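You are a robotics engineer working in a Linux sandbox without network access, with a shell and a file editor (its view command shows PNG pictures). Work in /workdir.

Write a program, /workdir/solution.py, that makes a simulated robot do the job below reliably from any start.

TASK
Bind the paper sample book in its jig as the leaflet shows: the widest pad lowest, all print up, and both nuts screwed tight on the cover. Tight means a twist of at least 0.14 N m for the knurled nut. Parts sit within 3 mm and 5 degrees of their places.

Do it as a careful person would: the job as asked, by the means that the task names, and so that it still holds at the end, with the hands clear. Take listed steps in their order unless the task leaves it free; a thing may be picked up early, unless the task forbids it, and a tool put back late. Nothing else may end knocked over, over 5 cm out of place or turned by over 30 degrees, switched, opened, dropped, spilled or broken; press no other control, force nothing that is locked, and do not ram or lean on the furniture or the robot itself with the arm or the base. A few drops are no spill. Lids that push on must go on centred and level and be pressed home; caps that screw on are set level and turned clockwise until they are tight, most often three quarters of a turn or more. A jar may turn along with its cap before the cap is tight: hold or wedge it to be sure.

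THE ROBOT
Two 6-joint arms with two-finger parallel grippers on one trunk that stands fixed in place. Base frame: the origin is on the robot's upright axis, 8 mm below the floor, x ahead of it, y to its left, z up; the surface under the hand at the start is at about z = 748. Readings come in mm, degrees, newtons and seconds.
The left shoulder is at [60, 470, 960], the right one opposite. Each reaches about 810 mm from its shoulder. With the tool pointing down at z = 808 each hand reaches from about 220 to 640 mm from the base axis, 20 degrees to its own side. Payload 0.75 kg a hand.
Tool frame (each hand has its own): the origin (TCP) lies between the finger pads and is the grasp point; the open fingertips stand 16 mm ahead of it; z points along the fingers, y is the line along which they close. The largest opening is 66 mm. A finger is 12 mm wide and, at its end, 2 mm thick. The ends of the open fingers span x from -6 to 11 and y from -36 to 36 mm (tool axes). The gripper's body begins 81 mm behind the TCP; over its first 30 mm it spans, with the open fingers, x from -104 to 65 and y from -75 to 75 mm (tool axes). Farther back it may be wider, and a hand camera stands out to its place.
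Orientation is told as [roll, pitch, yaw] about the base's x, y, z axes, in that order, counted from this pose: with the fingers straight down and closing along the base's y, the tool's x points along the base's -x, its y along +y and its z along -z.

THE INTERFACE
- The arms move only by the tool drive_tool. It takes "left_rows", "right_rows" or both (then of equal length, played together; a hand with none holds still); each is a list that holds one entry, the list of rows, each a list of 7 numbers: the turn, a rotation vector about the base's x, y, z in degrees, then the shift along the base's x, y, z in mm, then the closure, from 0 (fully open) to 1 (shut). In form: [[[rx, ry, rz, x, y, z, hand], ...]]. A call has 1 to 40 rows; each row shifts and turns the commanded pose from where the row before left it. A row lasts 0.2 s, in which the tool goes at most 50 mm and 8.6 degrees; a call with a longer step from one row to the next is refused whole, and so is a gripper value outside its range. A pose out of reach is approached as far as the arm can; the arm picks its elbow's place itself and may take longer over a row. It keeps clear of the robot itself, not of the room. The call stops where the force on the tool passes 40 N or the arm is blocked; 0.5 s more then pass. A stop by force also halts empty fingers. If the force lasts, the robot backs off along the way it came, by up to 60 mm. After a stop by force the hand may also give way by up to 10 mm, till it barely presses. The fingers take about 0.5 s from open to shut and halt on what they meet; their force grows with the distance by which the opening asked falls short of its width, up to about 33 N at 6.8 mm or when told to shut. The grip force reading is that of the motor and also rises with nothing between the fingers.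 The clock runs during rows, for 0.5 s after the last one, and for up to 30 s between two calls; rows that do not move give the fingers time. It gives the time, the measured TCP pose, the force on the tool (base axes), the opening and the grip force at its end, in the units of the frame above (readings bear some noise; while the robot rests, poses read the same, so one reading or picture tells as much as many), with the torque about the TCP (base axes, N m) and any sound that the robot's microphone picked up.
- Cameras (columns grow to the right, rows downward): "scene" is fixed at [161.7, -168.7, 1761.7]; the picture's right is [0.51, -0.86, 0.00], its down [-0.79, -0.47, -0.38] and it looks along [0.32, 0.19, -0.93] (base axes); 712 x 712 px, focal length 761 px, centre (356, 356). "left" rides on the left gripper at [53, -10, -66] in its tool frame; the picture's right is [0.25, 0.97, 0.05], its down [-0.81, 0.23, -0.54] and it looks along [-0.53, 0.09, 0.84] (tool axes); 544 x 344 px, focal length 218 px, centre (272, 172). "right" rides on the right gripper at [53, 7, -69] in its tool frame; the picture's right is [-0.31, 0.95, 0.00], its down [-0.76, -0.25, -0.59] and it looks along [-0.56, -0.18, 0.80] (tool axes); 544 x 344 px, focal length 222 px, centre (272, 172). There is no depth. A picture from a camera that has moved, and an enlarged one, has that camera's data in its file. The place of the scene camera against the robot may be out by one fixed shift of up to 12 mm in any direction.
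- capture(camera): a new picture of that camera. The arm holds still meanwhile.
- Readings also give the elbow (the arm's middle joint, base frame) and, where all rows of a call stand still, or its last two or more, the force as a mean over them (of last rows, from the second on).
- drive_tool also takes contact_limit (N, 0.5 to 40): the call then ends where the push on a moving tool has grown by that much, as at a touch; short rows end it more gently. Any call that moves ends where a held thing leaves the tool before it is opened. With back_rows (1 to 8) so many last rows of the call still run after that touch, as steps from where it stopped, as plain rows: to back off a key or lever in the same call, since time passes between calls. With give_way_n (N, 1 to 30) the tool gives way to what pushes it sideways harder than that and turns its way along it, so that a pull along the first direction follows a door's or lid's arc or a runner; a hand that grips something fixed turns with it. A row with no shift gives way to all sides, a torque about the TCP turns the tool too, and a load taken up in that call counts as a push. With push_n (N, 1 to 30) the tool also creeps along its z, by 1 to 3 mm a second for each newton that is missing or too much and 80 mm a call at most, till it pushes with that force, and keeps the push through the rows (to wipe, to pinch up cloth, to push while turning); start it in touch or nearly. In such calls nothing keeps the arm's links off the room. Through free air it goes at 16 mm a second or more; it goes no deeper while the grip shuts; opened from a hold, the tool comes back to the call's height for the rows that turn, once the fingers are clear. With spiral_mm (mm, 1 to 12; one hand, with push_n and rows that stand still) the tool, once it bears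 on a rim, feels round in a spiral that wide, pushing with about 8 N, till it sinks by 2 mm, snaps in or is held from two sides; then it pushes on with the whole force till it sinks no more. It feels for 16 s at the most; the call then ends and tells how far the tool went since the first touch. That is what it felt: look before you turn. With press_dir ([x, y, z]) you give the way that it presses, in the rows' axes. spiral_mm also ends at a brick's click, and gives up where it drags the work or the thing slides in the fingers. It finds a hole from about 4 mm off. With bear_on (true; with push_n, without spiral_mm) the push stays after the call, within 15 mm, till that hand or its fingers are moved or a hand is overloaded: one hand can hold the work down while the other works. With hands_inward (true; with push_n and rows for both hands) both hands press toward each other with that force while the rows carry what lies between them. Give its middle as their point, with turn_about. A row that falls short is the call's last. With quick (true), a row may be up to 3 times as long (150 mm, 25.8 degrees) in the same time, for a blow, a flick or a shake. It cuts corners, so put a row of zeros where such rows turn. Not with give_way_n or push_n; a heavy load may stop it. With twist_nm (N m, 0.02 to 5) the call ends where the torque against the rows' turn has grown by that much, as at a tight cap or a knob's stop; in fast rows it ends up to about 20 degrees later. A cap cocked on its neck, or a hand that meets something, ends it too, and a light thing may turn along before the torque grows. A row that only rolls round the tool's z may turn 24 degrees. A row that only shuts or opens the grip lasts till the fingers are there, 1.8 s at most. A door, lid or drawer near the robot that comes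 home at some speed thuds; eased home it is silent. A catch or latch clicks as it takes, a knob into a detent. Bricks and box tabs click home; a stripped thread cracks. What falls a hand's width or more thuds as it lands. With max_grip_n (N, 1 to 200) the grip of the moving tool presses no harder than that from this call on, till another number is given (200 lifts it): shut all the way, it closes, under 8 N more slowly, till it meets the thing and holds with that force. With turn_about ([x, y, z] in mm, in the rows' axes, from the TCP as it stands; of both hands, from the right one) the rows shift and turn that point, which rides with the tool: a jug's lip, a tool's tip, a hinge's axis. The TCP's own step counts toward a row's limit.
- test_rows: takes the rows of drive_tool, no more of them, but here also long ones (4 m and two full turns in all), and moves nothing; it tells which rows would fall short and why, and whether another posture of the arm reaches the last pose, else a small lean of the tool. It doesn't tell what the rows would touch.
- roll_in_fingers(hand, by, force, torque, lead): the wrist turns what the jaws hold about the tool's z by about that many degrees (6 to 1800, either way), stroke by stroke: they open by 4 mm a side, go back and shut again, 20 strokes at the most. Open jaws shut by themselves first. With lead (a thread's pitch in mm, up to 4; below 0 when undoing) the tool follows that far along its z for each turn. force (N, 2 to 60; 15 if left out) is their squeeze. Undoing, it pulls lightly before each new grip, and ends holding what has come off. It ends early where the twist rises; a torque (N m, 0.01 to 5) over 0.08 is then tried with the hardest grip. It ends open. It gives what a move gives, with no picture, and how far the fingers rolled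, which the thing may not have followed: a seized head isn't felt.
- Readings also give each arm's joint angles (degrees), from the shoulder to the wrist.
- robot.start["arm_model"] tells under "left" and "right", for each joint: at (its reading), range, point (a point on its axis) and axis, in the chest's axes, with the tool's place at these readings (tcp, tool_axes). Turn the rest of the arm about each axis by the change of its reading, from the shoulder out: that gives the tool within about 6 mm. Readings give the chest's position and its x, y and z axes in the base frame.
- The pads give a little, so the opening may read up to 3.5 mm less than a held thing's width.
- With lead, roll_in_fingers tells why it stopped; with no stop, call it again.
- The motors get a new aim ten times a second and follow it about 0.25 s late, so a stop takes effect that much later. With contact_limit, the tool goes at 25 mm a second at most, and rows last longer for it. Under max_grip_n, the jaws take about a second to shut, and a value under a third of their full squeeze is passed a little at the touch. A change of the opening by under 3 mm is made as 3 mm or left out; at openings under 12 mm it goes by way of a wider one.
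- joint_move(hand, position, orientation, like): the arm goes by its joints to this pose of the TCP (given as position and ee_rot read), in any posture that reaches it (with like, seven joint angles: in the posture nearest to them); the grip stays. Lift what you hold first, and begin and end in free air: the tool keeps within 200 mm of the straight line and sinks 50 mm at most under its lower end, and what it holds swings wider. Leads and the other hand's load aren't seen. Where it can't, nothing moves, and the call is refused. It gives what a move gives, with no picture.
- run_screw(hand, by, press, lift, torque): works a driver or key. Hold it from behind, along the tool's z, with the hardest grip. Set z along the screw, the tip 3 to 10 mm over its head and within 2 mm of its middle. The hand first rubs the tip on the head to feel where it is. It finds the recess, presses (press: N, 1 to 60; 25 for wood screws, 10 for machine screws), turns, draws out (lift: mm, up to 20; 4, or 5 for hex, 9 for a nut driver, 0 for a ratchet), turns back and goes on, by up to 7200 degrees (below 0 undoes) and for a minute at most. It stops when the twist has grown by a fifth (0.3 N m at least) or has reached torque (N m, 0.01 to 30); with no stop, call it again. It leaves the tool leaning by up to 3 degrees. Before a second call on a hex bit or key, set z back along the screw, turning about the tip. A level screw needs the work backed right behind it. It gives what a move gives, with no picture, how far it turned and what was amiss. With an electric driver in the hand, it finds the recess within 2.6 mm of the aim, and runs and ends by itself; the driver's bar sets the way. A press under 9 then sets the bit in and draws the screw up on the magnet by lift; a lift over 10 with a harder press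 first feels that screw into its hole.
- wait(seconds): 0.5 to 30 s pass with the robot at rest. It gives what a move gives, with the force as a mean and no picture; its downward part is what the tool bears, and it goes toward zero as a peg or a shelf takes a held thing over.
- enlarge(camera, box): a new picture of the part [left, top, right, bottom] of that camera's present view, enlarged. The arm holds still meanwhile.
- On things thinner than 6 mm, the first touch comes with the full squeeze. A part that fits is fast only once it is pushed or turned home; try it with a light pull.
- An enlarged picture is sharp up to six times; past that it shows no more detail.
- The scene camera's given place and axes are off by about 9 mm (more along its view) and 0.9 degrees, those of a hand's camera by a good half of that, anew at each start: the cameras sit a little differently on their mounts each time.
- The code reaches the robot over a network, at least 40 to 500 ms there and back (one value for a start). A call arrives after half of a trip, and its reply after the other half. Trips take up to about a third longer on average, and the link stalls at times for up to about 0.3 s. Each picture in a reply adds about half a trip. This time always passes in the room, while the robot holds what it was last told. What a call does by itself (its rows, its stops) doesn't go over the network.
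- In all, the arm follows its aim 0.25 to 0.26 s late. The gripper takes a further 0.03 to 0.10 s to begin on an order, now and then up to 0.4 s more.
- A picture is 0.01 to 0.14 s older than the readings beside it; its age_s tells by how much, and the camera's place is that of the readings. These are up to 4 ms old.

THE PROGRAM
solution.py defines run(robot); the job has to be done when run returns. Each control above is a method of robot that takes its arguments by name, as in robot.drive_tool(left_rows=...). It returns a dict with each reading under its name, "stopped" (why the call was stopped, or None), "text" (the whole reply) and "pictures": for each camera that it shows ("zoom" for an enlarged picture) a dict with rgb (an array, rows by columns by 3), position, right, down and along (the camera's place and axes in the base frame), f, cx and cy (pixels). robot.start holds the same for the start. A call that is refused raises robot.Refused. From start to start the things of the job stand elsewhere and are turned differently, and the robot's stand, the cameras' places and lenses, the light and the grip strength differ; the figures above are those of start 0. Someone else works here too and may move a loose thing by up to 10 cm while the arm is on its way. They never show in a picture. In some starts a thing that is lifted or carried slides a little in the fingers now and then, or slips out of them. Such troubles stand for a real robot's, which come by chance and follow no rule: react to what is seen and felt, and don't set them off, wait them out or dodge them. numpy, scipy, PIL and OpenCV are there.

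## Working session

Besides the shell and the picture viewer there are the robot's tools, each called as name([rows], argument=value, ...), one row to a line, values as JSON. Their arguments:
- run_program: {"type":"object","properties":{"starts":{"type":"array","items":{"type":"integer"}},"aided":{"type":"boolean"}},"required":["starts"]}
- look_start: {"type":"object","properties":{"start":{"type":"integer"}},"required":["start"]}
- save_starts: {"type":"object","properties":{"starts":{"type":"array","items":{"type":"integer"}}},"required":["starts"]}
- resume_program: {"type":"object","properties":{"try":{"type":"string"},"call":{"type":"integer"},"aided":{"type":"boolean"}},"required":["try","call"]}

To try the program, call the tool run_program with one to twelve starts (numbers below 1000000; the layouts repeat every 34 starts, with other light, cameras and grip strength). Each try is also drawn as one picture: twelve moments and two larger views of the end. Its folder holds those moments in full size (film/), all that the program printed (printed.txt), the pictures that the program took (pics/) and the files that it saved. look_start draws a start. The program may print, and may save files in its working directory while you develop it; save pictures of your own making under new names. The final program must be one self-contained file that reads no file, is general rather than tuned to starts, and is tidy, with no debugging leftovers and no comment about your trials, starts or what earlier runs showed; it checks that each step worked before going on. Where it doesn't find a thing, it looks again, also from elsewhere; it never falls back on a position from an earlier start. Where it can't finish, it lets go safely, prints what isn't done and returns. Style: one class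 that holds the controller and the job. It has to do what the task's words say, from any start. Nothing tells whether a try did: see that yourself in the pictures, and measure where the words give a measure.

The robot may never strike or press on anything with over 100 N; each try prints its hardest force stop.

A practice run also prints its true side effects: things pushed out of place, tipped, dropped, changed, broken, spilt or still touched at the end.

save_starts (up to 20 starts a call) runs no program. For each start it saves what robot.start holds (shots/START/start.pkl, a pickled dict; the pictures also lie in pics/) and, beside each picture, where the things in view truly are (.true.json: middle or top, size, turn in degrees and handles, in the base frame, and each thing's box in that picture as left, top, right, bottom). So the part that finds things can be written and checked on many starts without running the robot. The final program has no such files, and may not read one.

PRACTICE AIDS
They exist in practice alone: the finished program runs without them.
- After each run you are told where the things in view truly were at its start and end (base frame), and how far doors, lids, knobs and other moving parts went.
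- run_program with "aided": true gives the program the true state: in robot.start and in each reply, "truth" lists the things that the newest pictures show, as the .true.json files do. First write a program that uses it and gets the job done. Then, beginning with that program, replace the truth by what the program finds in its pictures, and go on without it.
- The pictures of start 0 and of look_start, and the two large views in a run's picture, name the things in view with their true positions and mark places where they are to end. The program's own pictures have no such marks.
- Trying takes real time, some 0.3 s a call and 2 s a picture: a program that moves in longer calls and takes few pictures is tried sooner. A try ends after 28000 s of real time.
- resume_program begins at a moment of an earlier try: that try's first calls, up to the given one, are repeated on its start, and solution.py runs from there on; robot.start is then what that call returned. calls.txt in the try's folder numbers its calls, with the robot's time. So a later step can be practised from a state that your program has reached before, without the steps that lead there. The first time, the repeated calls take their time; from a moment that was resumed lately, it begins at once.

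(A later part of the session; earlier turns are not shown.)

```bash
cd /workdir && cat src/a_head.py src/b_arm.py
```

```text
"""Binds the paper sample book: four pads and the cover go over the posts, two nuts hold them.

The arms' readings are off by degrees, so each arm is first calibrated against the jig with its own
camera. Things are found by colour and measured by fitting their edges. Poses are 4 x 4 matrices;
lengths are in mm and angles in degrees.
"""
from functools import partial
from itertools import product
from types import SimpleNamespace as Record

import cv2
import numpy as np
from numpy.linalg import inv, norm
from scipy import ndimage
from scipy.spatial import ConvexHull
from scipy.spatial.transform import Rotation

X, Y, Z = np.eye(3)

# The arm.
UPPER_ARM, ELBOW_OFFSET, FOREARM, HAND = 300.0, 60.0, 300.0, 199.7
JOINT_LOW = np.array([-103, -83, 18, -153, 12, -174])
JOINT_HIGH = np.array([103, 69.5, 168, 153, 125, 174])
JOINT_MARGIN = np.array([3, 1.5, 12, 3, 3, 3])
STEADY_ELBOW, SEAT_ELBOW = 40.0, 47.0  # With a straight elbow the tool's height wavers.
PARKED = np.array([-10.0, -25, 105, 0, 95, 0])
FULL_OPENING = 66.0
FRICTION = 2.5  # The upward force that a freely sinking hand reads.
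FINGERTIP = np.array([3.4, 0, 16])
# By how much a joint's reading passes its command when it has turned backward, and forward;
# the arm's weight adds as much as these loads at the tool would (N).
TRAIL = np.array([[0.11, 0.34, 0.66, 0.1, 0.15, 0.13], [-0.14, -0.33, 0.05, -0.1, -0.16, -0.13]])
WEIGHT = np.array([[0, 20, 0, 0.5, 0.6, 0], [0, 5, 0, 0.5, 0.6, 0]])
RELIEF = np.array([[1, 1.6, 1, 1, 1, 1], [1, 0.95, 1, 1, 1, 1]])  # Pressing down also eases the shoulder's friction.
START_TRAIL = np.array([0, 0.88, 0.32, 0, 0, 0])
TRAIL_DOUBT = np.array([0.14, 0.4, 0.5, 0.18, 0.3, 0.24])
STIFFNESS = np.array([750, 4600, 4000, 180, 650, 180])  # N mm for each degree.
# How far the commanded pose may be off after a stop, and how far it may creep from move to move.
COMMAND_DOUBT, COMMAND_CREEP = np.array([2, 2, 4, 0.4, 0.4, 0.3]), np.array([0.6, 0.6, 0.6, 0.02, 0.02, 0.05])
# The front upper edge of the robot's beam (x, z), and balls in the tool's frame that have to keep off it.
BEAM, BALLS, BALL_RADII = np.array([154, 834]), np.array([[-87, 0, -130], [0, 0, -71]]), np.array([60, 100])
# How far the joints' readings, the arm's base and the camera's mount may be off.
CALIBRATION_DOUBT = np.array([[1, 1, 1, 2, 2, 2], [1, 1, 1, 0.1, 0.1, 0.1], [0.8, 0.8, 1, 0.3, 0.3, 0.2]])

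# The things at full size; their common scale is measured. A thing's frame lies in the middle of its
# lower face, x along it and y toward the edge with the holes. The jig's lies in its upper face.
PLATE = (230.0, 100.0, 8.0)
BOARD = (160.0, 56.0, 4.0)
POST_X, POST_Y, POST_TOP, POST_RADIUS, CHAMFER, COVER_TOP = 55.0, 17.0, 56.0, 2.5, 1.0, 48.0
HOLE_INSET, HOLE_RADIUS, NUT_BORE, NUT_HUB, NUT_HEAD = 11.0, 3.25, 2.8, 6.5, 10.0
NUT_LEAN = 42  # The tilt of a nut that rests on the rims of its head and its hub.
SIZES = {"blue": (160.0, 56.0, 10.0), "green": (160.0, 50.0, 10.0), "yellow": (160.0, 44.0, 10.0),
         "pink": (160.0, 38.0, 10.0), "dark": (160.0, 32.0, 4.0), "brass": (22.0, 22.0, 14.0)}
NAMES = {"blue": "blue pad", "green": "green pad", "yellow": "yellow pad", "pink": "pink pad",
         "dark": "front cover", "brass": "nut"}
LEAFLET_LEAN = 30.0
# How far the table reaches before the jig, and how near the wall may be behind it.
TABLE_FRONT, WALL = 195.0, 338.0

PITCH, YAW_STEP = 0.8, 5
NUT_SLACK = 2.0  # Short of a slide by more than this, a touch tells a held nut's height better than a picture does.
TOUCH = 4.0  # N; enough to tell that a thing has landed.
PRESS = 5.5  # N; it keeps the book down in the jig while a nut is turned.
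# N m; the nuts need 0.14. A firm twist is counted from what the wrist reads while a nut runs freely.
SEATING_TWIST, FIRM_TWIST, FIRM_READINGS = 0.11, 0.15, 5
CARRY_HEIGHT, DRAW, REGRASP_COST, RELEASE_LEAN = 45.0, 45.0, 2.0, 40.0

# Redness, yellowness and lightness against the table's (logarithms), and how much each may differ.
TINTS = {"table": ((0, 0, -0.1), (0.07, 0.09, 0.22)),
         "blue": ((-0.08, -0.11, 0.32), (0.11, 0.18, 0.16)),
         "green": ((-0.18, 0.36, 0.23), (0.11, 0.15, 0.30)),
         "yellow": ((0.19, 0.95, 0.36), (0.10, 0.28, 0.25)),
         "pink": ((0.45, 0.24, 0.39), (0.16, 0.15, 0.30)),
         "dark": ((0.13, 0.20, -0.62), (0.10, 0.12, 0.30)),
         "brass": ((0.33, 1.25, -0.35), (0.15, 0.42, 0.6)),
         "wood": ((0.37, 0.72, 0.02), (0.14, 0.25, 0.30)),
         "white": ((0.15, 0.25, 0.68), (0.12, 0.15, 0.28))}

# The map of the table: its first cell, its cells' size and their number.
MAP_ORIGIN, MAP_CELL, MAP_SHAPE = np.array([130.0, -620.0]), 2.0, (360, 620)
UNSEEN = 9.0
FAINT = (0.12, 0.35)


def pose(shift=(0, 0, 0), turn=(0, 0, 0)):
    """The pose with this origin and this rotation vector."""
    matrix = np.eye(4)
    matrix[:3, :3] = cv2.Rodrigues(np.radians(np.asarray(turn, float)))[0]
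    matrix[:3, 3] = shift
    return matrix


def turned(axis, angle):
    return pose(turn=axis * angle)


def from_vector(vector):
    return pose(vector[:3], vector[3:])


def to_vector(matrix):
    return np.r_[matrix[:3, 3], Rotation.from_matrix(matrix[:3, :3]).as_rotvec(degrees=True)]


def apply(matrix, points):
    return np.asarray(points) @ matrix[:3, :3].T + matrix[:3, 3]


def unit(vectors):
    return vectors / np.maximum(norm(vectors, axis=-1, keepdims=True), 1e-9)


def grid(*axes):
    return np.array(list(product(*axes)), float)


def edge(start, end, inward, count, side=(0, 0, 0)):
    """Samples of an edge, each four points: on it, along it, inside it, and at its side's foot."""
    points = np.linspace(start, end, count)
    along = 0.1 * unit(points[-1] - points[0])
    return np.stack([points, points + along, points + inward, points + side], 1)


# In the tool's frame: corners and faces around one shut finger, and points on the gripper's body and the wrist.
FINGER = np.vstack([grid((-2.5, 9.5), (-1, 3.5), (17,)), grid((-17, 18.5), (3, 21), (-25,)),
                    grid((-28, 29), (6, 34), (-58,)), grid((-28, 29), (6, 34), (-80,))])
FINGER_FACES = ConvexHull(FINGER).equations
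BODY = np.vstack([grid(np.linspace(-28, 28, 5), np.linspace(-68, 68, 9), (-58,)),
                  grid((-30, 0, 30), np.linspace(-75, 75, 11), (-81, -130)),
                  grid((40, 52, 65), np.linspace(-40, 40, 7), (-66, -100)),
                  grid(np.linspace(-104, -40, 6), np.linspace(-32, 32, 6), (-97,)),
                  *(grid((x,), np.linspace(-32, 32, 5), (z,)) for x, z in ((-115, -108), (-124, -123), (-124, -145))),
                  grid((-45, 45), (-45, 45), (-170, -230))])
# In the jig's frame: points on the upper edges of the finished stack.
BOOK_STEPS = np.array([(x, y, z) for x in range(-80, 81, 5)
                       for y, z in ((-28, 14), (-16, 34), (-4, 48), (12, 48), (28, 48))])


class BookBinder:
    """Controls both arms and does the job."""

    def __init__(self, robot):
        self.robot = robot
        self.arms = [self.new_arm("left", -1), self.new_arm("right", 1)]
        self.scale = 0.96
        self.table = 742.0
        self.jig = self.leaflet = None
        self.sightings, self.missed, self.nuts = [], [], []
        self.cast = np.zeros(3)
        self.stack = BOARD[2]
        self.map = np.full(MAP_SHAPE + (3,), UNSEEN, np.float32)
        self.cells = MAP_ORIGIN + MAP_CELL * np.moveaxis(np.indices(MAP_SHAPE), 0, -1)

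    def new_arm(self, name, side):
        start = self.robot.start
        picture = start["pictures"][name]
        arm = Record(name=name, side=side, shoulder=np.array([60.0, -470 * side, 960]),
                     offsets=np.zeros(6), base=np.eye(4), mount_error=np.eye(4), finger_fit=np.eye(4),
                     mount=inv(self.read_pose(start, name)) @ self.picture_pose(picture),
                     closure=0.0, parked=False, held=None, table_tint=None)
        self.read(arm, start)
        arm.command, arm.doubt = arm.joints - START_TRAIL, np.diag(COMMAND_DOUBT ** 2)
        arm.wide = self.new_view(arm, picture)
        return arm

    # ---- The arms' geometry ----

    @staticmethod
    def read_pose(reply, name):
        tool = pose(reply[name + "_position"])
        tool[:3, :3] = Rotation.from_euler("xyz", reply[name + "_ee_rot"], degrees=True).as_matrix()
        return tool @ turned(Y, 180)

    def read(self, arm, reply):
        tool = self.read_pose(reply, arm.name)
        arm.joints, arm.opening = self.inverse(arm, tool), reply[arm.name + "_opening"]
        arm.force, arm.torque = reply[arm.name + "_force"][2], -tool[:3, 2] @ reply[arm.name + "_torque"]

    @staticmethod
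    def forward(arm, joints):
        """The tool's pose as the robot reckons it from these joint angles."""
        waist, shoulder, elbow, forearm, wrist, roll = joints
        return (pose(arm.shoulder, Z * arm.side * waist) @ turned(Y, shoulder)
                @ pose((ELBOW_OFFSET, 0, UPPER_ARM), Y * (elbow - 90))
                @ pose(X * FOREARM, X * arm.side * forearm) @ turned(Y, wrist)
                @ turned(X, arm.side * roll) @ pose(X * HAND, Y * 90))

    @staticmethod
    def inverse(arm, tool):
        """Undoes forward; for a pose out of reach the elbow comes out straight."""
        wrist = tool[:3, 3] - HAND * tool[:3, 2] - arm.shoulder
        span, upper = norm(wrist), np.hypot(UPPER_ARM, ELBOW_OFFSET)
        crook = np.arctan2(ELBOW_OFFSET, UPPER_ARM)
        bend, lift = np.arccos(np.clip([(span ** 2 - upper ** 2 - FOREARM ** 2) / (2 * upper * FOREARM),
                                        (span ** 2 + upper ** 2 - FOREARM ** 2) / (2 * upper * span)], -1, 1))
        waist, shoulder, elbow = np.degrees([np.arctan2(wrist[1], wrist[0]),
                                             np.arccos(wrist[2] / span) - lift - crook, bend + crook])
        rest = turned(Y, 90 - shoulder - elbow) @ turned(Z, -waist) @ tool
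        return np.r_[arm.side * waist, shoulder, elbow,
                     np.degrees([arm.side * np.arctan2(rest[1, 2], -rest[2, 2]), np.arccos(rest[0, 2]),
                                 arm.side * np.arctan2(rest[0, 1], -rest[0, 0])])]

    def tool(self, arm, joints=None):
        """The tool's true pose at these readings, or now."""
        return arm.base @ self.forward(arm, (arm.joints if joints is None else joints) + arm.offsets)

    def solve(self, arm, tool):
        """The readings at which the tool truly has this pose."""
        return self.inverse(arm, inv(arm.base) @ tool) - arm.offsets

    def give(self, arm, joints):
        """By how much the joints' commands must lie ahead for the tool to press straight down with 1 N."""
        levers = [(self.tool(arm, joints + turn) - self.tool(arm, joints))[2, 3] for turn in np.eye(6)]
        return -np.degrees(levers) / STIFFNESS

    def trail(self, arm, joints, press=0.0):
        """By how much the readings pass the commands, for joints that turn backward and forward."""
        return TRAIL + (WEIGHT - press * RELIEF) * self.give(arm, joints)

    def strain(self, arm, tool):
        """A cost that grows toward the joints' limits and the robot's body and is infinite past them."""
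        joints = self.solve(arm, tool)
        room = (np.minimum(joints - JOINT_LOW, JOINT_HIGH - joints) - JOINT_MARGIN) / [5, 5, 10, 20, 8, 5]
        if room.min() > 0 and tool[0, 3] < 400:
            balls = apply(self.forward(arm, joints), BALLS)[:, ::2]
            room = np.r_[room, (norm(np.maximum(balls - BEAM, 0), axis=1) - BALL_RADII) / 8]
        return np.exp(-room).sum() if room.min() > 0 else np.inf

    # ---- Keeping clear ----

    def clearance(self, points):
        """How far the points keep above the book and the loose things, and from the leaflet and the wall."""
        level = np.where(np.abs(points[:, 1]) > 520, 125.0, 22.0)
        if self.jig is not None:
            local = apply(inv(self.jig), points) / self.scale
            on_book = (np.abs(local[:, :2]) < (84, 32)).all(1)
            at_post = np.hypot(np.abs(local[:, 0]) - POST_X, local[:, 1] - POST_Y) < 14
            level[on_book] = (PLATE[2] + np.minimum(max(self.stack, 12), 70 + 1.6 * local[on_book, 1])) * self.scale
            level[at_post] = (PLATE[2] + POST_TOP + 6) * self.scale
        return (points[:, 2] - self.table - level).min(), self.back_gap(points).min()

    def back_gap(self, points):
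        if self.leaflet is None:
            return 545 + 0.55 * (points[:, 2] - self.table) - points[:, 0]
        across, back, up = apply(inv(self.leaflet.pose), points).T
        lean = np.radians(LEAFLET_LEAN)
        gap = np.max([np.abs(across) - self.leaflet.width / 2, up - self.leaflet.height,
                      up * np.sin(lean) - back * np.cos(lean)], 0)
        return np.minimum(gap, WALL - apply(inv(self.jig), points)[:, 1])

    def finger_gap(self, tool, opening):
        """How far the fingers keep from the book's steps, its posts and their nuts."""
        steps = BOOK_STEPS.clip(max=(np.inf, np.inf, self.stack))
        reach = 8 if self.stack == COVER_TOP else 2
        posts = grid((-POST_X, POST_X), (POST_Y,), (POST_TOP - 2,))[:, None] + reach * grid(*[(-1, 1)] * 3)
        points = apply(inv(tool) @ self.jig, np.vstack([steps, *posts]) * self.scale)
        points[:, 1] = np.abs(points[:, 1]) - opening / 2
        return (points @ FINGER_FACES[:, :3].T + FINGER_FACES[:, 3]).max(1).min()

    def route(self, arm, start, goal, height):
        """Joint angles from start to goal that keep the hand and its load over height and off the leaflet."""
        tips = grid((-1, 10), (-36, 36), (16,))
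        if arm.held:
            tips = np.vstack([tips, apply(arm.held.pose, self.outline(arm.held.kind))])
        count = int(np.abs((goal - start) / [4, 4, 5, 6, 6, 7]).max()) + 3
        tools = [self.tool(arm, joints) for joints in np.linspace(start, goal, count)]
        needs = np.zeros((count, 3))
        for need, tool in zip(needs, tools):
            body, ends = apply(tool, BODY), apply(tool, tips)
            need[2] = max(0, self.table + height - ends[:, 2].min(), 15 - self.clearance(body)[0],
                          12 - self.clearance(ends)[0])
            while need[0] < 250 and self.back_gap(np.vstack([body, ends]) + need * [-1, 0, 1]).min() < 15:
                need[0] += 5
        apart = np.abs(np.subtract.outer(np.arange(count), np.arange(count)))
        needs = (needs[None] - 12 * np.maximum(apart - 1, 0)[..., None]).max(1) * [-1, 0, 1]
        path = [self.solve(arm, pose(need) @ tool) for need, tool in zip(needs, tools)]
        path = np.unwrap([start] + path, period=360, axis=0)[1:]
        return list(np.clip(path, JOINT_LOW + JOINT_MARGIN - 3, JOINT_HIGH)) + [goal]

    # ---- Moving ----

    def drive(self, arm, commands, speed=220.0, **options):
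        """Sends the arm through these joint commands; tells whether nothing stopped it."""
        rows, joints, ahead = [], arm.command, [np.maximum(command, JOINT_LOW - 2) for command in commands][::-1]
        while ahead:
            start, end = self.forward(arm, joints), self.forward(arm, ahead[-1])
            turn, shift = to_vector(end @ inv(start))[3:], end[:3, 3] - start[:3, 3]
            count = np.ceil(max(norm(shift) / (0.2 * speed), norm(turn) / 8.4))
            if count > 1:
                ahead.append(joints + (ahead[-1] - joints) / count)
            else:
                joints = ahead.pop()
                rows.append((np.r_[turn, shift, arm.closure].tolist(), joints))
        rows += [([0.0] * 6 + [arm.closure], joints)] * 2
        for first in range(0, len(rows), 40):
            batch, steps = zip(*rows[first:first + 40])
            reply = self.robot.drive_tool(**{arm.name + "_rows": [list(batch)]}, **options)
            self.read(arm, reply)
            arm.command = steps[-1]
            if reply["stopped"] or "out of reach" in reply["text"]:
                arm.command, arm.doubt = arm.joints - self.trail(arm, arm.joints)[1], np.diag(COMMAND_DOUBT ** 2)
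                return False
        return True

    def follow(self, arm, path, press=0.0, **options):
        """Leads the readings along a path, commanding each joint ahead by as much as it trails or gives."""
        path, expected = np.array(path), arm.joints
        most, least = np.swapaxes([self.trail(arm, joints, press) for joints in path], 0, 1)
        forward = 0.5 + 0.5 * np.clip(np.diff([arm.joints, *path], axis=0) / 0.15, -1, 1)
        if press:
            forward[:, 1] = np.minimum(2 * forward[:, 1], 1)
        trail = most + forward * (least - most)
        if press:
            return self.drive(arm, path - trail, **options)
        for low, high in zip(path - trail + least, path - trail + most):
            expected = np.clip(expected, low, high)
        taut = arm.joints - 0.7 * trail[0] - 0.15 * (most + least)[0]
        free = self.drive(arm, [taut, *(path - trail)], **options)
        if free:
            self.anchor(arm, arm.joints - expected)
        return free

    def anchor(self, arm, surprise):
        """The commanded pose cannot be read; a Kalman filter infers it from where a free arm comes to rest."""
        start = self.forward(arm, arm.command)

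        def change(error):
            return self.inverse(arm, pose(error[:3]) @ start @ pose(turn=error[3:])) - self.inverse(arm, start)

        slope = np.transpose([change(0.01 * step) / 0.01 for step in np.eye(6)])
        doubt = arm.doubt + np.diag(COMMAND_CREEP ** 2)
        gain = doubt @ slope.T @ inv(slope @ doubt @ slope.T + np.diag(TRAIL_DOUBT ** 2))
        arm.command, arm.doubt = arm.command + change(gain @ surprise), doubt - gain @ slope @ doubt

    def line(self, arm, goal, speed=100.0, **options):
        """Moves the tool straight to a pose."""
        start = self.tool(arm)
        change = to_vector(inv(start) @ goal)
        count = int(max(norm(change[:3]) / 20, norm(change[3:]) / 6)) + 1
        path = [self.solve(arm, start @ from_vector(change * (k + 1) / count)) for k in range(count)]
        path = np.unwrap([arm.joints] + path, period=360, axis=0)[1:]
        return self.follow(arm, np.clip(path, JOINT_LOW, JOINT_HIGH), speed=speed, **options)

    def nudge(self, arm, goal, shift):
        """Shifts the tool a little, and most of the way back to the vertical through a pose."""
        level = pose(Z * (self.tool(arm) - goal)[2, 3]) @ goal
        here, ahead = self.solve(arm, level), self.solve(arm, pose(shift) @ level)
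        command = arm.command + ahead - here + 0.65 * (here - arm.joints)
        if ahead[1] > here[1]:
            command[1] = max(command[1], min(ahead[1], arm.joints[1] + 0.3) - 0.75)
        return self.drive(arm, [command])

    def lower(self, arm, goal, step=3.0, press=5.0):
        """Goes on down to a pose in steps that undo the drift; gives the height that is left.

        It ends early where the tool presses with about that force, falls far behind its command or strays.
        A soft arm that presses down also pushes outward, so a stalled tool is braced against that.
        """
        height, behind, brace, braced = (self.tool(arm) - goal)[2, 3], 0.0, 0.0, 0.0
        while height > 0.5 and behind < 3 * press and (behind < 2 or arm.force < FRICTION + press):
            down = min(step / 2 if brace else step, height + 1)
            sway = (self.tool(arm, arm.joints + self.give(arm, arm.joints)) - self.tool(arm))[:2, 3]
            free = self.nudge(arm, goal, np.r_[(brace - braced) * sway, -down])
            height, before = (self.tool(arm) - goal)[2, 3], height
            if not free or norm((self.tool(arm) - goal)[:2, 3]) > 9:
                break
            behind = max(0.0, behind + 0.8 * down + height - before)
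            stalled = before - height < down / 2 and arm.force > FRICTION + 1
            brace, braced = stalled * (arm.force - FRICTION + 1), brace
        return height

    def travel(self, arm, goal, height=90.0):
        """Moves the tool through free air to a pose, once the other arm is out of the way."""
        for other in self.arms:
            if other is not arm:
                self.park(other)
        arm.parked = False
        return self.cross(arm, self.solve(arm, goal), height)

    def cross(self, arm, joints, height):
        return self.follow(arm, self.route(arm, arm.joints, joints, height))

    def park(self, arm):
        if not arm.parked:
            arm.parked = self.cross(arm, PARKED, 160.0) or self.cross(arm, PARKED, 160.0)

    def relax(self, arm):
        """Takes back the part of the command that only presses."""
        most, least = self.trail(arm, arm.joints)
        self.drive(arm, [arm.joints - 0.75 * np.clip(arm.joints - arm.command, least, most) - (least + most) / 8])

    def spread(self, arm, opening):
        arm.closure = float(np.clip(1 - opening / FULL_OPENING, 0, 1))
        self.drive(arm, [])
```

```bash
cd /workdir && cat src/c_see.py src/d_fit.py
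```

```text
    # ---- Pictures ----

    @staticmethod
    def picture_pose(picture):
        axes = np.transpose([picture["right"], picture["down"], picture["along"]])
        return pose(picture["position"], Rotation.from_matrix(axes).as_rotvec(degrees=True))

    def new_view(self, arm, picture):
        view = Record(arm=arm, rgb=np.asarray(picture["rgb"], np.float32), focal=picture["f"],
                      centre=np.array([picture["cx"], picture["cy"]]) - 0.5,
                      joints=self.inverse(arm, self.picture_pose(picture) @ inv(arm.mount)))
        return self.unmasked(view)

    @staticmethod
    def unmasked(view):
        view.free = np.zeros(view.rgb.shape[:2], np.uint8)
        view.free[3:-3, 3:-3] = 1
        return view

    def camera(self, view):
        """The true pose of the camera that took this view."""
        return self.tool(view.arm, view.joints) @ view.arm.mount @ view.arm.mount_error

    def look(self, arm, points=None, margin=12):
        """Takes a picture, enlarged on the points if any are given, and masks the fingers in it."""
        mount = arm.mount @ arm.mount_error
        if points is None:
            picture = self.robot.capture(camera=arm.name)["pictures"][arm.name]
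        else:
            spots = self.pixels(arm.wide, apply(inv(self.tool(arm) @ mount), points))
            size = np.array(arm.wide.free.shape[::-1])
            low = np.clip(spots.min(0) - margin, 0, size - 50)
            high = np.clip(spots.max(0) + margin, low + 50, size)
            box = [int(value) for value in (*low, *high)]
            picture = self.robot.enlarge(camera=arm.name, box=box)["pictures"]["zoom"]
        view = self.new_view(arm, picture)
        arm.joints = view.joints
        for side in (-1, 1):
            self.blank(view, view.free, apply(inv(mount), (FINGER + Y * arm.opening / 2) * [1, side, 1]))
        return view

    def blank(self, view, mask, corners):
        """Clears the mask where the convex body with these corners (camera's frame) shows."""
        steps = np.linspace(0, 1, 12)[:, None, None, None]
        points = (corners[None] * steps + corners[:, None] * (1 - steps)).reshape(-1, 3)
        spots = self.pixels(view, points[points[:, 2] > 4])
        if len(spots) > 2:
            cv2.fillConvexPoly(mask, cv2.convexHull(np.clip(spots, -2e4, 2e4).astype(np.int32)), 0)

    def viewpoints(self, arm, points, distance):
        """Costs and poses of the tool from which its camera sees the points past the open fingers."""
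        target = points.mean(0)
        aims = [turned(Y, angle) @ pose(-arm.mount[:3, 3] * [1, share, 1])
                for angle in (18, 26, 34) for share in (0.3, -0.8)]
        lenses = inv(aims @ arm.mount @ arm.mount_error)
        found = []
        for lean, heading, yaw in product((0, 15, 30), range(0, 360, 45), range(0, 360, 30)):
            if heading and not lean:
                continue
            sight = pose(target, apply(turned(Z, heading), Y * lean)) @ pose(Z * distance, Z * yaw) @ turned(Y, 180)
            spots = self.pixels(arm.wide, np.array([apply(lens, points) for lens in lenses @ inv(sight)]))
            hidden = 1 - np.minimum(self.sample(arm.window, spots) / 15, 1).mean(1)
            tool = sight @ aims[hidden.argmin()]
            cost = self.strain(arm, tool) + 6 * hidden.min()
            if cost < 1.3 and min(self.clearance(apply(tool, BODY))) > 35:
                found.append((cost + (lean / 30) ** 2, tool))
        return found

    def visit(self, arm, points, distance, unlike=()):
        """Brings the camera over the points, by a short way and from another side than these views, if it can."""
        target = points.mean(0)
        sides = [unit(self.camera(view)[:3, 3] - target) for view in unlike]

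        def cost(choice):
            side = unit((choice[1] @ arm.mount)[:3, 3] - target)
            return (choice[0] + norm(self.solve(arm, choice[1]) - arm.joints) / 100
                    + sum(8 * max(0, 0.45 - norm(side - other)) for other in sides))

        choices = self.viewpoints(arm, points, distance)
        return bool(choices) and self.travel(arm, min(choices, key=cost)[1])

    # ---- The map of the table ----

    @staticmethod
    def tint(rgb):
        return np.log(rgb + 6) @ np.array([[1, 0.5, 1 / 3], [-1, 0.5, 1 / 3], [0, -1, 1 / 3]], np.float32)

    def likeness(self, tints, kind):
        middle, spread = TINTS[kind]
        unlike = (tints - middle - self.cast * (kind != "table")) / spread
        return (1 / (1 + (np.square(unlike).sum(-1) / 2.5) ** 3)).astype(np.float32)

    def chart(self, view, slant=1.25):
        """Lays a picture flat on the map, leaving out what the leaflet and the book hide."""
        camera = self.camera(view)
        free = view.free.copy()
        if self.leaflet:
            half, height = self.leaflet.width / 2 + 4, self.leaflet.height
            profile = ((-2, 0), (height * np.tan(np.radians(LEAFLET_LEAN)) - 10, height), (0.75 * height, 0))
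            corners = [(x, y, z) for x in (-half, half) for y, z in profile]
            self.blank(view, free, apply(inv(camera) @ self.leaflet.pose, corners))
        if self.stack == COVER_TOP:
            corners = grid((-82, 82), (-30, 30), (0, POST_TOP + 12)) * self.scale
            self.blank(view, free, apply(inv(camera) @ self.jig, corners))
        ground = np.dstack([self.cells, np.full(MAP_SHAPE, self.table + 9)])
        spots = self.pixels(view, apply(inv(camera), ground))
        rays = ground - camera[:3, 3]
        seen = ((self.sample(free, spots, cv2.INTER_NEAREST) > 0) & (rays @ camera[:3, 2] > 20)
                & (norm(rays[..., :2], axis=2) < -slant * rays[..., 2]))
        tints = self.tint(self.sample(cv2.GaussianBlur(view.rgb, (0, 0), 0.6), spots))
        bare = tints[seen & (np.abs(self.cells - (450, 0)) < (170, 450)).all(2)]
        table = view.arm.table_tint
        if table is None:
            table = view.arm.table_tint = np.median(bare[bare[:, 1] <= np.percentile(bare[:, 1], 60)], 0)
        bare = bare[(np.abs(bare - table) < (0.07, 0.07, 0.6)).all(1)]
        if len(bare) > 500:
            table = np.median(bare, 0)
        tints -= table
        for _ in range(2):
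            weight = (seen * self.likeness(tints, "table"))[..., None]
            shade = cv2.blur(cv2.blur(np.dstack([tints * weight, weight]), (75, 75)), (75, 75))
            tints -= shade[..., :3] / (shade[..., 3:] + 0.05)
        self.map[seen] = tints[seen]
        return seen

    def spot(self, kind, near=None, reach=0.0, count=1):
        """The scores and poses of the places on the map that look most like a thing."""
        likeness = self.likeness(self.map, kind)
        if kind == "brass":
            glare = self.likeness(self.map, "white")
            likeness = (np.maximum(likeness, glare) + 1 - self.likeness(self.map, "table")) / 2
        half = np.array(SIZES.get(kind, PLATE)[:2]) * self.scale / 2
        span = int((norm(half) + 10) / MAP_CELL)
        around = MAP_CELL * np.moveaxis(np.mgrid[-span:span + 1, -span:span + 1], 0, -1)
        yaws = {"wood": range(-108, -71, 3), "brass": (0,)}.get(kind, range(0, 180, 5))
        scores = []
        for yaw in yaws:
            local = np.abs(around @ turned(Z, yaw)[:2, :2])
            outside = norm(local, axis=2) - half[0] if kind == "brass" else (local - half).max(2)
            inside, rim = outside < -1, (outside > 3) & (outside < 10)
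            if kind == "wood":
                inside, rim = inside & (outside > -20), rim | (local < (65, 20)).all(2)
            scores.append(cv2.filter2D(likeness, -1, inside / inside.sum() - rim / rim.sum()))
        score, best = np.max(scores, 0), np.argmax(scores, 0)
        score[np.abs(self.cells[..., 1]) > 520] = -1
        if self.leaflet:
            depth = (self.cells - self.jig[:2, 3]) @ self.jig[:2, 1]
            score[(depth < half[1] - 4 - TABLE_FRONT) | (depth > WALL - 35)] = -1
        if near is not None:
            score[norm(self.cells - near[:2], axis=2) > reach] = -1
        found = []
        for _ in range(count):
            cell = np.unravel_index(score.argmax(), MAP_SHAPE)
            found.append((score[cell], pose((*self.cells[cell], self.table), Z * yaws[best[cell]])))
            score[norm(self.cells - self.cells[cell], axis=2) < half[0] + 8] = -1
        return found

    def survey(self, offset=0.0):
        """Maps the table with both hands' cameras; the first time, also finds the leaflet."""
        views = []
        for arm in sorted(self.arms, key=lambda arm: arm.parked):
            for x, y, pitch, closure in ((430, 130, 0, 1), (250, 130, 12, 1), (250, 330, 12, 1),
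                                         (500, 370, 0, 1), (570, 380, 0, 0)):
                arm.closure = closure
                self.travel(arm, pose((x - offset, -arm.side * (y + offset), self.table + 280), Y * (180 + pitch)))
                views.append(self.look(arm))
        views.sort(key=lambda view: self.camera(view)[0, 3])
        if self.leaflet is None:
            self.find_leaflet(views)
        self.map[:] = UNSEEN
        for slant, view in product((1.4, 0.8), views):
            self.chart(view, slant)

    def find_leaflet(self, views):
        """The leaflet stands where a long, straight, white border begins behind the jig."""
        behind = (np.abs(self.cells - self.jig[:2, 3] - (190, 0)) < (100, 370)).all(2)
        white, tints = np.zeros(MAP_SHAPE, bool), []
        for view in views:
            paper = self.chart(view) & behind & (self.likeness(self.map, "white") > 0.4)
            white |= ndimage.binary_opening(paper, np.ones((2, 4)))
            tints.append(self.map[paper])
        columns = np.flatnonzero(white.any(0))
        border = self.cells[white.argmax(0)[columns], columns]
        best = np.zeros(len(border), bool)
        for yaw in np.radians(np.arange(-15, 15, 0.5)):
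            depth = border @ (np.cos(yaw), np.sin(yaw))
            level = np.abs(np.subtract.outer(depth, depth)) < 4
            best = max([best, *level], key=np.count_nonzero)
        runs = np.split(border[best], np.flatnonzero(np.diff(border[best, 1]) > 170) + 1)
        border = max(runs, key=len)
        if len(border) * MAP_CELL < 200:
            raise RuntimeError("the leaflet was not found")
        line = np.polyfit(border[:, 1], border[:, 0], 1)
        ends = np.array([(np.polyval(line, y), y, self.table) for y in border[[2, -3], 1]])
        width = max(norm(ends[1] - ends[0]) + 4, 395)
        self.leaflet = Record(pose=pose(ends.mean(0), Z * (-90 - np.degrees(np.arctan(line[0])))),
                              width=width, height=0.65 * width)
        self.cast = (np.median(np.vstack(tints), 0) - TINTS["white"][0]) * (1, 1, 0)

    # ---- Fitting edges ----

    @staticmethod
    def pixels(view, points):
        """Where points of the camera's frame lie in its picture."""
        return points[..., :2] / np.maximum(points[..., 2:], 1) * view.focal + view.centre

    @staticmethod
    def sample(image, pixels, method=cv2.INTER_LINEAR):
        pixels = np.clip(pixels, -9999, 9999).astype(np.float32)
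        values = cv2.remap(image, pixels.reshape(len(pixels), -1, 2), None, method)
        return values.reshape(pixels.shape[:-1] + image.shape[2:])

    def match_edges(self, view, place, samples, reach, colour=None):
        """Seeks each sample's edge within reach; gives its point, pixel, normal and success."""
        seen = apply(place, samples)
        spots = self.pixels(view, seen)
        free = self.sample(view.free, spots, cv2.INTER_NEAREST).all(1)
        if free.sum() < 4:
            return np.zeros((0, 8))
        on, ahead, inside, foot = spots[free].transpose(1, 0, 2)
        along = unit(ahead - on)
        normal = along[:, ::-1] * [1, -1]
        normal *= np.sign(((on - inside) * normal).sum(1))[:, None]
        side = np.maximum(((foot - on) * normal).sum(1), 0)[:, None]
        span = max(reach * view.focal / np.median(seen[free, 0, 2]), 2.0)
        step = max(span / 24, 0.5)
        count = int(span / step)
        offsets = np.arange(-count - 4, count + 5) * step

        def profile(start):
            line = start[:, None] + normal[:, None] * offsets[:, None]
            return sum(self.sample(view.rgb, line + k * along[:, None], cv2.INTER_CUBIC)
                       for k in (-1, 0, 1)) / 3

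        def rise(values):
            return (values[:, 5:-3] + values[:, 6:-2] - values[:, 2:-6] - values[:, 3:-5]) / 2

        if colour is None:
            own = sum(self.sample(view.rgb, inside + k * along) for k in (-2, 0, 2))[:, None] / 3
            colour = np.median(own, 0)
            if reach <= 4:
                colour = colour * np.clip(own.sum(2, keepdims=True) / max(colour.sum(), 1), 0.6, 1.8)
        unlike = norm(profile(on) - colour, axis=2)
        lower = (side > 0) * norm(rise(profile(on + side * normal)), axis=2)
        score = (np.sqrt(np.maximum(rise(unlike), 0)) + 0.8 * np.sqrt(lower)) ** 2
        score /= 1 + (unlike[:, :-8] / (15 + 0.2 * norm(colour, axis=-1))) ** 4
        offsets = offsets[4:-4]
        best = 1 + np.argmax((score * np.exp(-0.35 * (offsets / span) ** 2))[:, 1:-1], 1)
        before, peak, after = (score[np.arange(len(on)), best + k] for k in (-1, 0, 1))
        between = np.clip((after - before) / np.maximum(4 * peak - 2 * before - 2 * after, 1e-6), -1, 1)
        found = on + normal * (offsets[best] + step * between)[:, None]
        good = (peak > np.where(side[:, 0] > 0, 14, 7)) & (self.sample(view.free, found + 2 * normal, cv2.INTER_NEAREST) > 0)
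        return np.c_[samples[free, 0], found, normal, good]

    def fit(self, model, guess, doubt, views, reaches, start=None, colour=None):
        """Fits a model's edges to (view, camera pose) pairs; doubt is the guess's uncertainty."""
        place = guess if start is None else start
        prior = np.diag(1 / np.square(doubt, dtype=float))
        for reach in reaches:
            matches = []
            for view, camera in views:
                local = inv(camera) @ place
                matches.append(np.vstack([self.match_edges(view, local, samples, reach, colour)
                                          for samples in model(inv(local)[:3, 3]) if len(samples)]))
            for _ in range(4):
                information, gradient, hits = np.zeros((6, 6)), np.zeros(6), []
                for (view, camera), match in zip(views, matches):
                    local = inv(camera) @ place
                    points, found, normal, good = np.split(match, [3, 5, 7], 1)
                    seen = apply(local, points)
                    density = view.focal / np.maximum(seen[:, 2], 1)
                    miss = ((found - self.pixels(view, seen)) * normal).sum(1)
                    slope = np.c_[normal, -(normal * seen[:, :2]).sum(1) / seen[:, 2]]
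                    slope = density[:, None] * slope @ local[:3, :3]
                    slope = np.c_[slope, np.radians(np.cross(points, slope))]
                    noise = np.maximum(0.4, 0.15 * reach * density)
                    weight = good[:, 0] / (noise ** 2 + miss ** 2)
                    information += slope.T @ (weight[:, None] * slope)
                    gradient += slope.T @ (weight * miss)
                    hits.append(good[:, 0] * (np.abs(miss) < 2.5 * noise))
                gradient -= prior @ to_vector(inv(guess) @ place)
                place = place @ from_vector(np.linalg.solve(information + prior, gradient))
        hits = np.concatenate(hits)
        return Record(pose=place, information=information, hits=hits.sum(),
                      share=hits.sum() / max(len(hits), 1))
```

```bash
cd /workdir && cat src/e_cal.py src/h_job.py
```

```text
    # ---- Edge models ----

    @staticmethod
    def finger_edges():
        edges = np.vstack([edge((-2.1, 33.2, 14.2), (-17.2, 37.3, -28.8), 4 * X, 20),
                           edge((0.1, 33, 16.1), (6.7, 33, 16.1), -6 * Z, 10),
                           edge((8.65, 36.15, 14.2), (13.3, 45.15, -7.8), -3 * X, 12)])
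        return np.vstack([edges, edges * [1, -1, 1]])

    @staticmethod
    def slab_edges(eye, size, top, rounding):
        """The upper edges of a box as seen from the eye, with the sides that show."""
        edges = []
        for (out, along), sign in product(((X, Y), (Y, X)), (-1, 1)):
            half, length, out = out @ size / 2, along @ size / 2 - 3, out * sign
            side_shows = eye @ out > half
            core = out * (half - rounding) + Z * (top - size[2] + rounding if side_shows else top - rounding)
            grazed = unit(np.cross(along, eye - core))
            limb = core + rounding * grazed * np.sign(grazed @ (out - Z if side_shows else out + Z))
            upper = out * (half - 0.3 * rounding) + Z * (top - 0.3 * rounding) if side_shows else limb
            edges.append(edge(upper - along * length, upper + along * length, -4 * out,
                              int(length / 2.5) + 6, limb - upper))
        return np.vstack(edges)

    @staticmethod
    def circle_edges(middle, radius, inward, count, side=0 * Z, eye=0 * Z):
        angles = np.linspace(0, 2 * np.pi, count, endpoint=False)[:, None]
        out = np.cos(angles) * X + np.sin(angles) * Y
        points = middle + radius * out
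        side_shows = ((eye - points) * out).sum(1, keepdims=True) > 0
        return np.stack([points, points + 0.1 * np.cross(Z, out), points - inward * out,
                         points + side * side_shows], 1)

    def holes(self, kind):
        """The middles of a part's holes in its lower face."""
        if kind == "brass":
            return np.zeros((1, 3))
        return grid((-POST_X, POST_X), (SIZES[kind][1] / 2 - HOLE_INSET,), (0,)) * self.scale

    def outline(self, kind):
        """Points that span a thing."""
        return grid(np.linspace(-0.5, 0.5, 9), (-0.5, 0, 0.5), (0, 1)) * SIZES.get(kind, PLATE) * self.scale

    def nut_edges(self, eye):
        """A nut is a knurled head on a hub; it shows its top, its flank or its underside."""
        radius, hub, bore, top, head = self.scale * np.array([SIZES["brass"][0] / 2 - 0.15, NUT_HUB, NUT_BORE,
                                                              SIZES["brass"][2], NUT_HEAD])
        sight = unit(eye - Z * (top - head / 2))
        if sight[2] > 0.35:
            mouth = self.circle_edges(0 * Z, bore, 0, 24)
            mouth[:, 2, 2] += 0.35 * top
            through = mouth[:, 0] + (eye - mouth[:, 0]) * top / eye[2]
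            return [*np.split(self.circle_edges(Z * top, radius, 1.5, 48, -Z * head, eye), 8),
                    *np.split(self.circle_edges(Z * top, bore, -1.5, 24), 4),
                    mouth[norm(through[:, :2], axis=1) < bore - 0.6]]
        if sight[2] < -0.35:
            return [*np.split(self.circle_edges(Z * (top - head), radius, 1.0, 48, Z * head, eye), 8),
                    *np.split(self.circle_edges(0 * Z, hub, 1.5, 24), 4),
                    *np.split(self.circle_edges(0 * Z, bore, -1.5, 12), 2)]
        edges, across = [], unit(np.cross(Z, sight))
        for reach, end, length in ((radius, top, -head), (radius, top - head, head), (hub, 0, top - head)):
            ring = self.circle_edges(Z * end, reach, 0, int(4 * reach))
            ring[:, 2, 2] += np.sign(length) * 1.5
            edges += np.array_split(ring[ring[:, 0, :2] @ sight[:2] > 0.3 * reach], 3)
        return edges + [edge(out * radius + Z * (top - head + 1), out * radius + Z * (top - 1), -1.5 * out, 12)
                        for out in (-across, across)]

    def model(self, kind, holes=True):
        """The function that gives a thing's edges, in groups of one colour, as seen from a place in its frame."""
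        size = np.array(SIZES.get(kind, PLATE)) * self.scale

        def slab(eye):
            rings = [self.circle_edges(hole + Z * size[2], HOLE_RADIUS * self.scale, -2.5, 20) for hole in self.holes(kind)]
            return [np.vstack([self.slab_edges(eye, size, size[2], 0.4)] + rings * holes)]

        return {"wood": lambda eye: [self.slab_edges(eye, size, 0, 1.0)], "brass": self.nut_edges}.get(kind, slab)

    # ---- Calibration ----

    def find_fingers(self, arm, views):
        """Measures how the camera truly sits on the hand from where the open fingers show."""
        edges = apply(inv(arm.mount), self.finger_edges())
        views = [(self.unmasked(view), np.eye(4)) for view in views]
        found = self.fit(lambda eye: [edges], np.eye(4), (4, 4, 7, 0.2, 0.2, 0.2), views,
                         (12, 8, 4, 3, 2, 1, 0.6), colour=np.percentile(arm.wide.rgb, 12, (0, 1)))
        if found.share < 0.5:
            raise RuntimeError(f"the {arm.name} camera does not show the fingers")
        arm.mount_error = arm.finger_fit = inv(found.pose)

    def sight_jig(self, view, guess, reaches, share):
        """Measures the jig's plate in a view and, if that much of it fits, calibrates with it."""
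        camera = self.camera(view)
        doubt = np.array([1.5, 1.5, 1.5, 0.25, 0.25, 0.3]) * reaches[0]
        found = self.fit(self.model("wood"), guess, doubt, [(view, camera)], reaches)
        if found.share < share or found.hits < 85:
            return False
        spread = 4 * inv(found.information + 1e-4 * np.eye(6)) + np.diag(np.square([0.15] * 3 + [0.05] * 3))
        self.sightings.append(Record(arm=view.arm, joints=view.joints, jig=inv(camera) @ found.pose,
                                     scale=self.scale, weight=np.linalg.cholesky(inv(spread)).T))
        self.jig = found.pose if self.jig is None else self.jig
        self.adjust()
        return True

    def seek_jig(self, arm, again=False):
        """Looks for the jig without trusting the arm's calibration; again means from over it, too, if need be."""
        view = self.look(arm)
        arm.window = cv2.distanceTransform(view.free, cv2.DIST_L2, 3)
        self.map[:] = UNSEEN
        self.chart(view)
        near, reach = ((470, 0), 260) if self.jig is None else (self.jig[:2, 3], 60)
        guess = self.spot("wood", near, reach)[0][1] @ pose(Z * PLATE[2])
        plate = apply(guess, self.outline("wood"))
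        if self.sight_jig(self.look(arm, plate), guess, (12, 9, 6, 4, 2, 1), 0.72):
            return True
        return again and self.visit(arm, plate, 280) and self.seek_jig(arm)

    def calibrate(self, arm):
        """Finds the fingers and the jig, then looks at the jig in postures that differ widely."""
        places = [pose((x, -arm.side * y, self.table + 270), Y * 180)
                  for x, y in ((330, 300), (370, 70), (320, 150), (430, 140), (300, 10))]
        views = [arm.wide]
        for place in places[:2]:
            self.travel(arm, place, 160.0)
            views.append(self.look(arm))
        self.find_fingers(arm, views)
        if not any(self.travel(arm, place, 160.0) and self.seek_jig(arm, True) for place in places[1:]):
            raise RuntimeError("the jig was not found")
        plate = apply(self.jig, self.outline("wood"))
        postures = np.array([self.solve(arm, tool) for distance in (225, 280)
                             for _, tool in self.viewpoints(arm, plate, distance)])
        used, missing = [arm.joints], 7
        while missing:
            if len(used) > 16:
                raise RuntimeError("the jig could not be measured")
            for _ in range(missing):
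                apart = norm((postures[:, None] - used) * [2, 1, 0.7, 1.3, 1.3, 0.6], axis=2).min(1)
                used.append(postures[apart.argmax()])
            tour = used[-missing:]
            while tour:
                nearest = norm(tour - arm.joints, axis=1).argmin()
                self.cross(arm, tour.pop(nearest), 120.0)
                missing -= self.seek_jig(arm)

    def adjust(self):
        """Finds the jig's pose, the things' scale and the arms' errors that explain all sightings."""
        def misfit(values):
            self.jig, self.scale = pose(values[:3], Z * values[3]), values[4] / 100
            errors = [np.full(6, (self.scale - 0.96) / 0.08)]
            for arm, own in zip(self.arms, values[5:].reshape(2, 3, 6)):
                arm.offsets, arm.base = own[0], from_vector(own[1])
                arm.mount_error = arm.finger_fit @ from_vector(own[2])
                errors += list(own / CALIBRATION_DOUBT)
            for sighting in self.sightings:
                seen = sighting.jig.copy()
                seen[:3, 3] *= self.scale / sighting.scale
                errors.append(sighting.weight @ to_vector(inv(self.jig) @ self.camera(sighting) @ seen))
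            return np.array(errors)

        values = np.r_[self.jig[:3, 3], to_vector(self.jig)[5], 100 * self.scale]
        for arm in self.arms:
            values = np.r_[values, arm.offsets, to_vector(arm.base), to_vector(inv(arm.finger_fit) @ arm.mount_error)]
        for tolerance in (1000, 20, 8, 4, 3):
            error = misfit(values)
            weight = 1 / np.hypot(1, norm(error, axis=1, keepdims=True) / tolerance)
            weight[:-len(self.sightings)] = 1
            slope = [(weight * (misfit(values + step) - error)).ravel() / 0.01 for step in 0.01 * np.eye(len(values))]
            values = values - np.linalg.lstsq(np.transpose(slope), (weight * error).ravel(), rcond=None)[0]
        misfit(values)
        self.table = self.jig[2, 3] - PLATE[2] * self.scale

    # ---- The job ----

    def prepare(self):
        for arm in self.arms:
            self.calibrate(arm)
        self.survey()
        self.clear_nuts()

    def withdraw(self):
        """Lays down what a hand still holds and takes both hands out of the way."""
        for arm in sorted(self.arms, key=lambda arm: arm.parked):
            if arm.held:
                self.set_aside(arm)
        for arm in self.arms:
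            self.park(arm)

    def bind(self):
        steps = [("finding the jig and the leaflet", self.prepare)]
        steps += [(f"adding the {NAMES[kind]}", partial(self.add, kind)) for kind in SIZES if kind != "brass"]
        steps += [(f"fastening the {side} nut", partial(self.fasten, post))
                  for side, post in (("left", -POST_X), ("right", POST_X))]
        steps += [("trying both nuts", self.try_nuts)]
        try:
            while steps:
                steps[0][1]()
                del steps[0]
            print("The book is bound and both nuts are tight.")
        except (RuntimeError, self.robot.Refused) as trouble:
            print(f"Stopped: {trouble}. Not done: {', '.join(name for name, _ in steps)}.")
        try:
            self.withdraw()
        except (RuntimeError, self.robot.Refused) as trouble:
            print(f"The hands are not clear: {trouble}.")


def run(robot):
    BookBinder(robot).bind()
```

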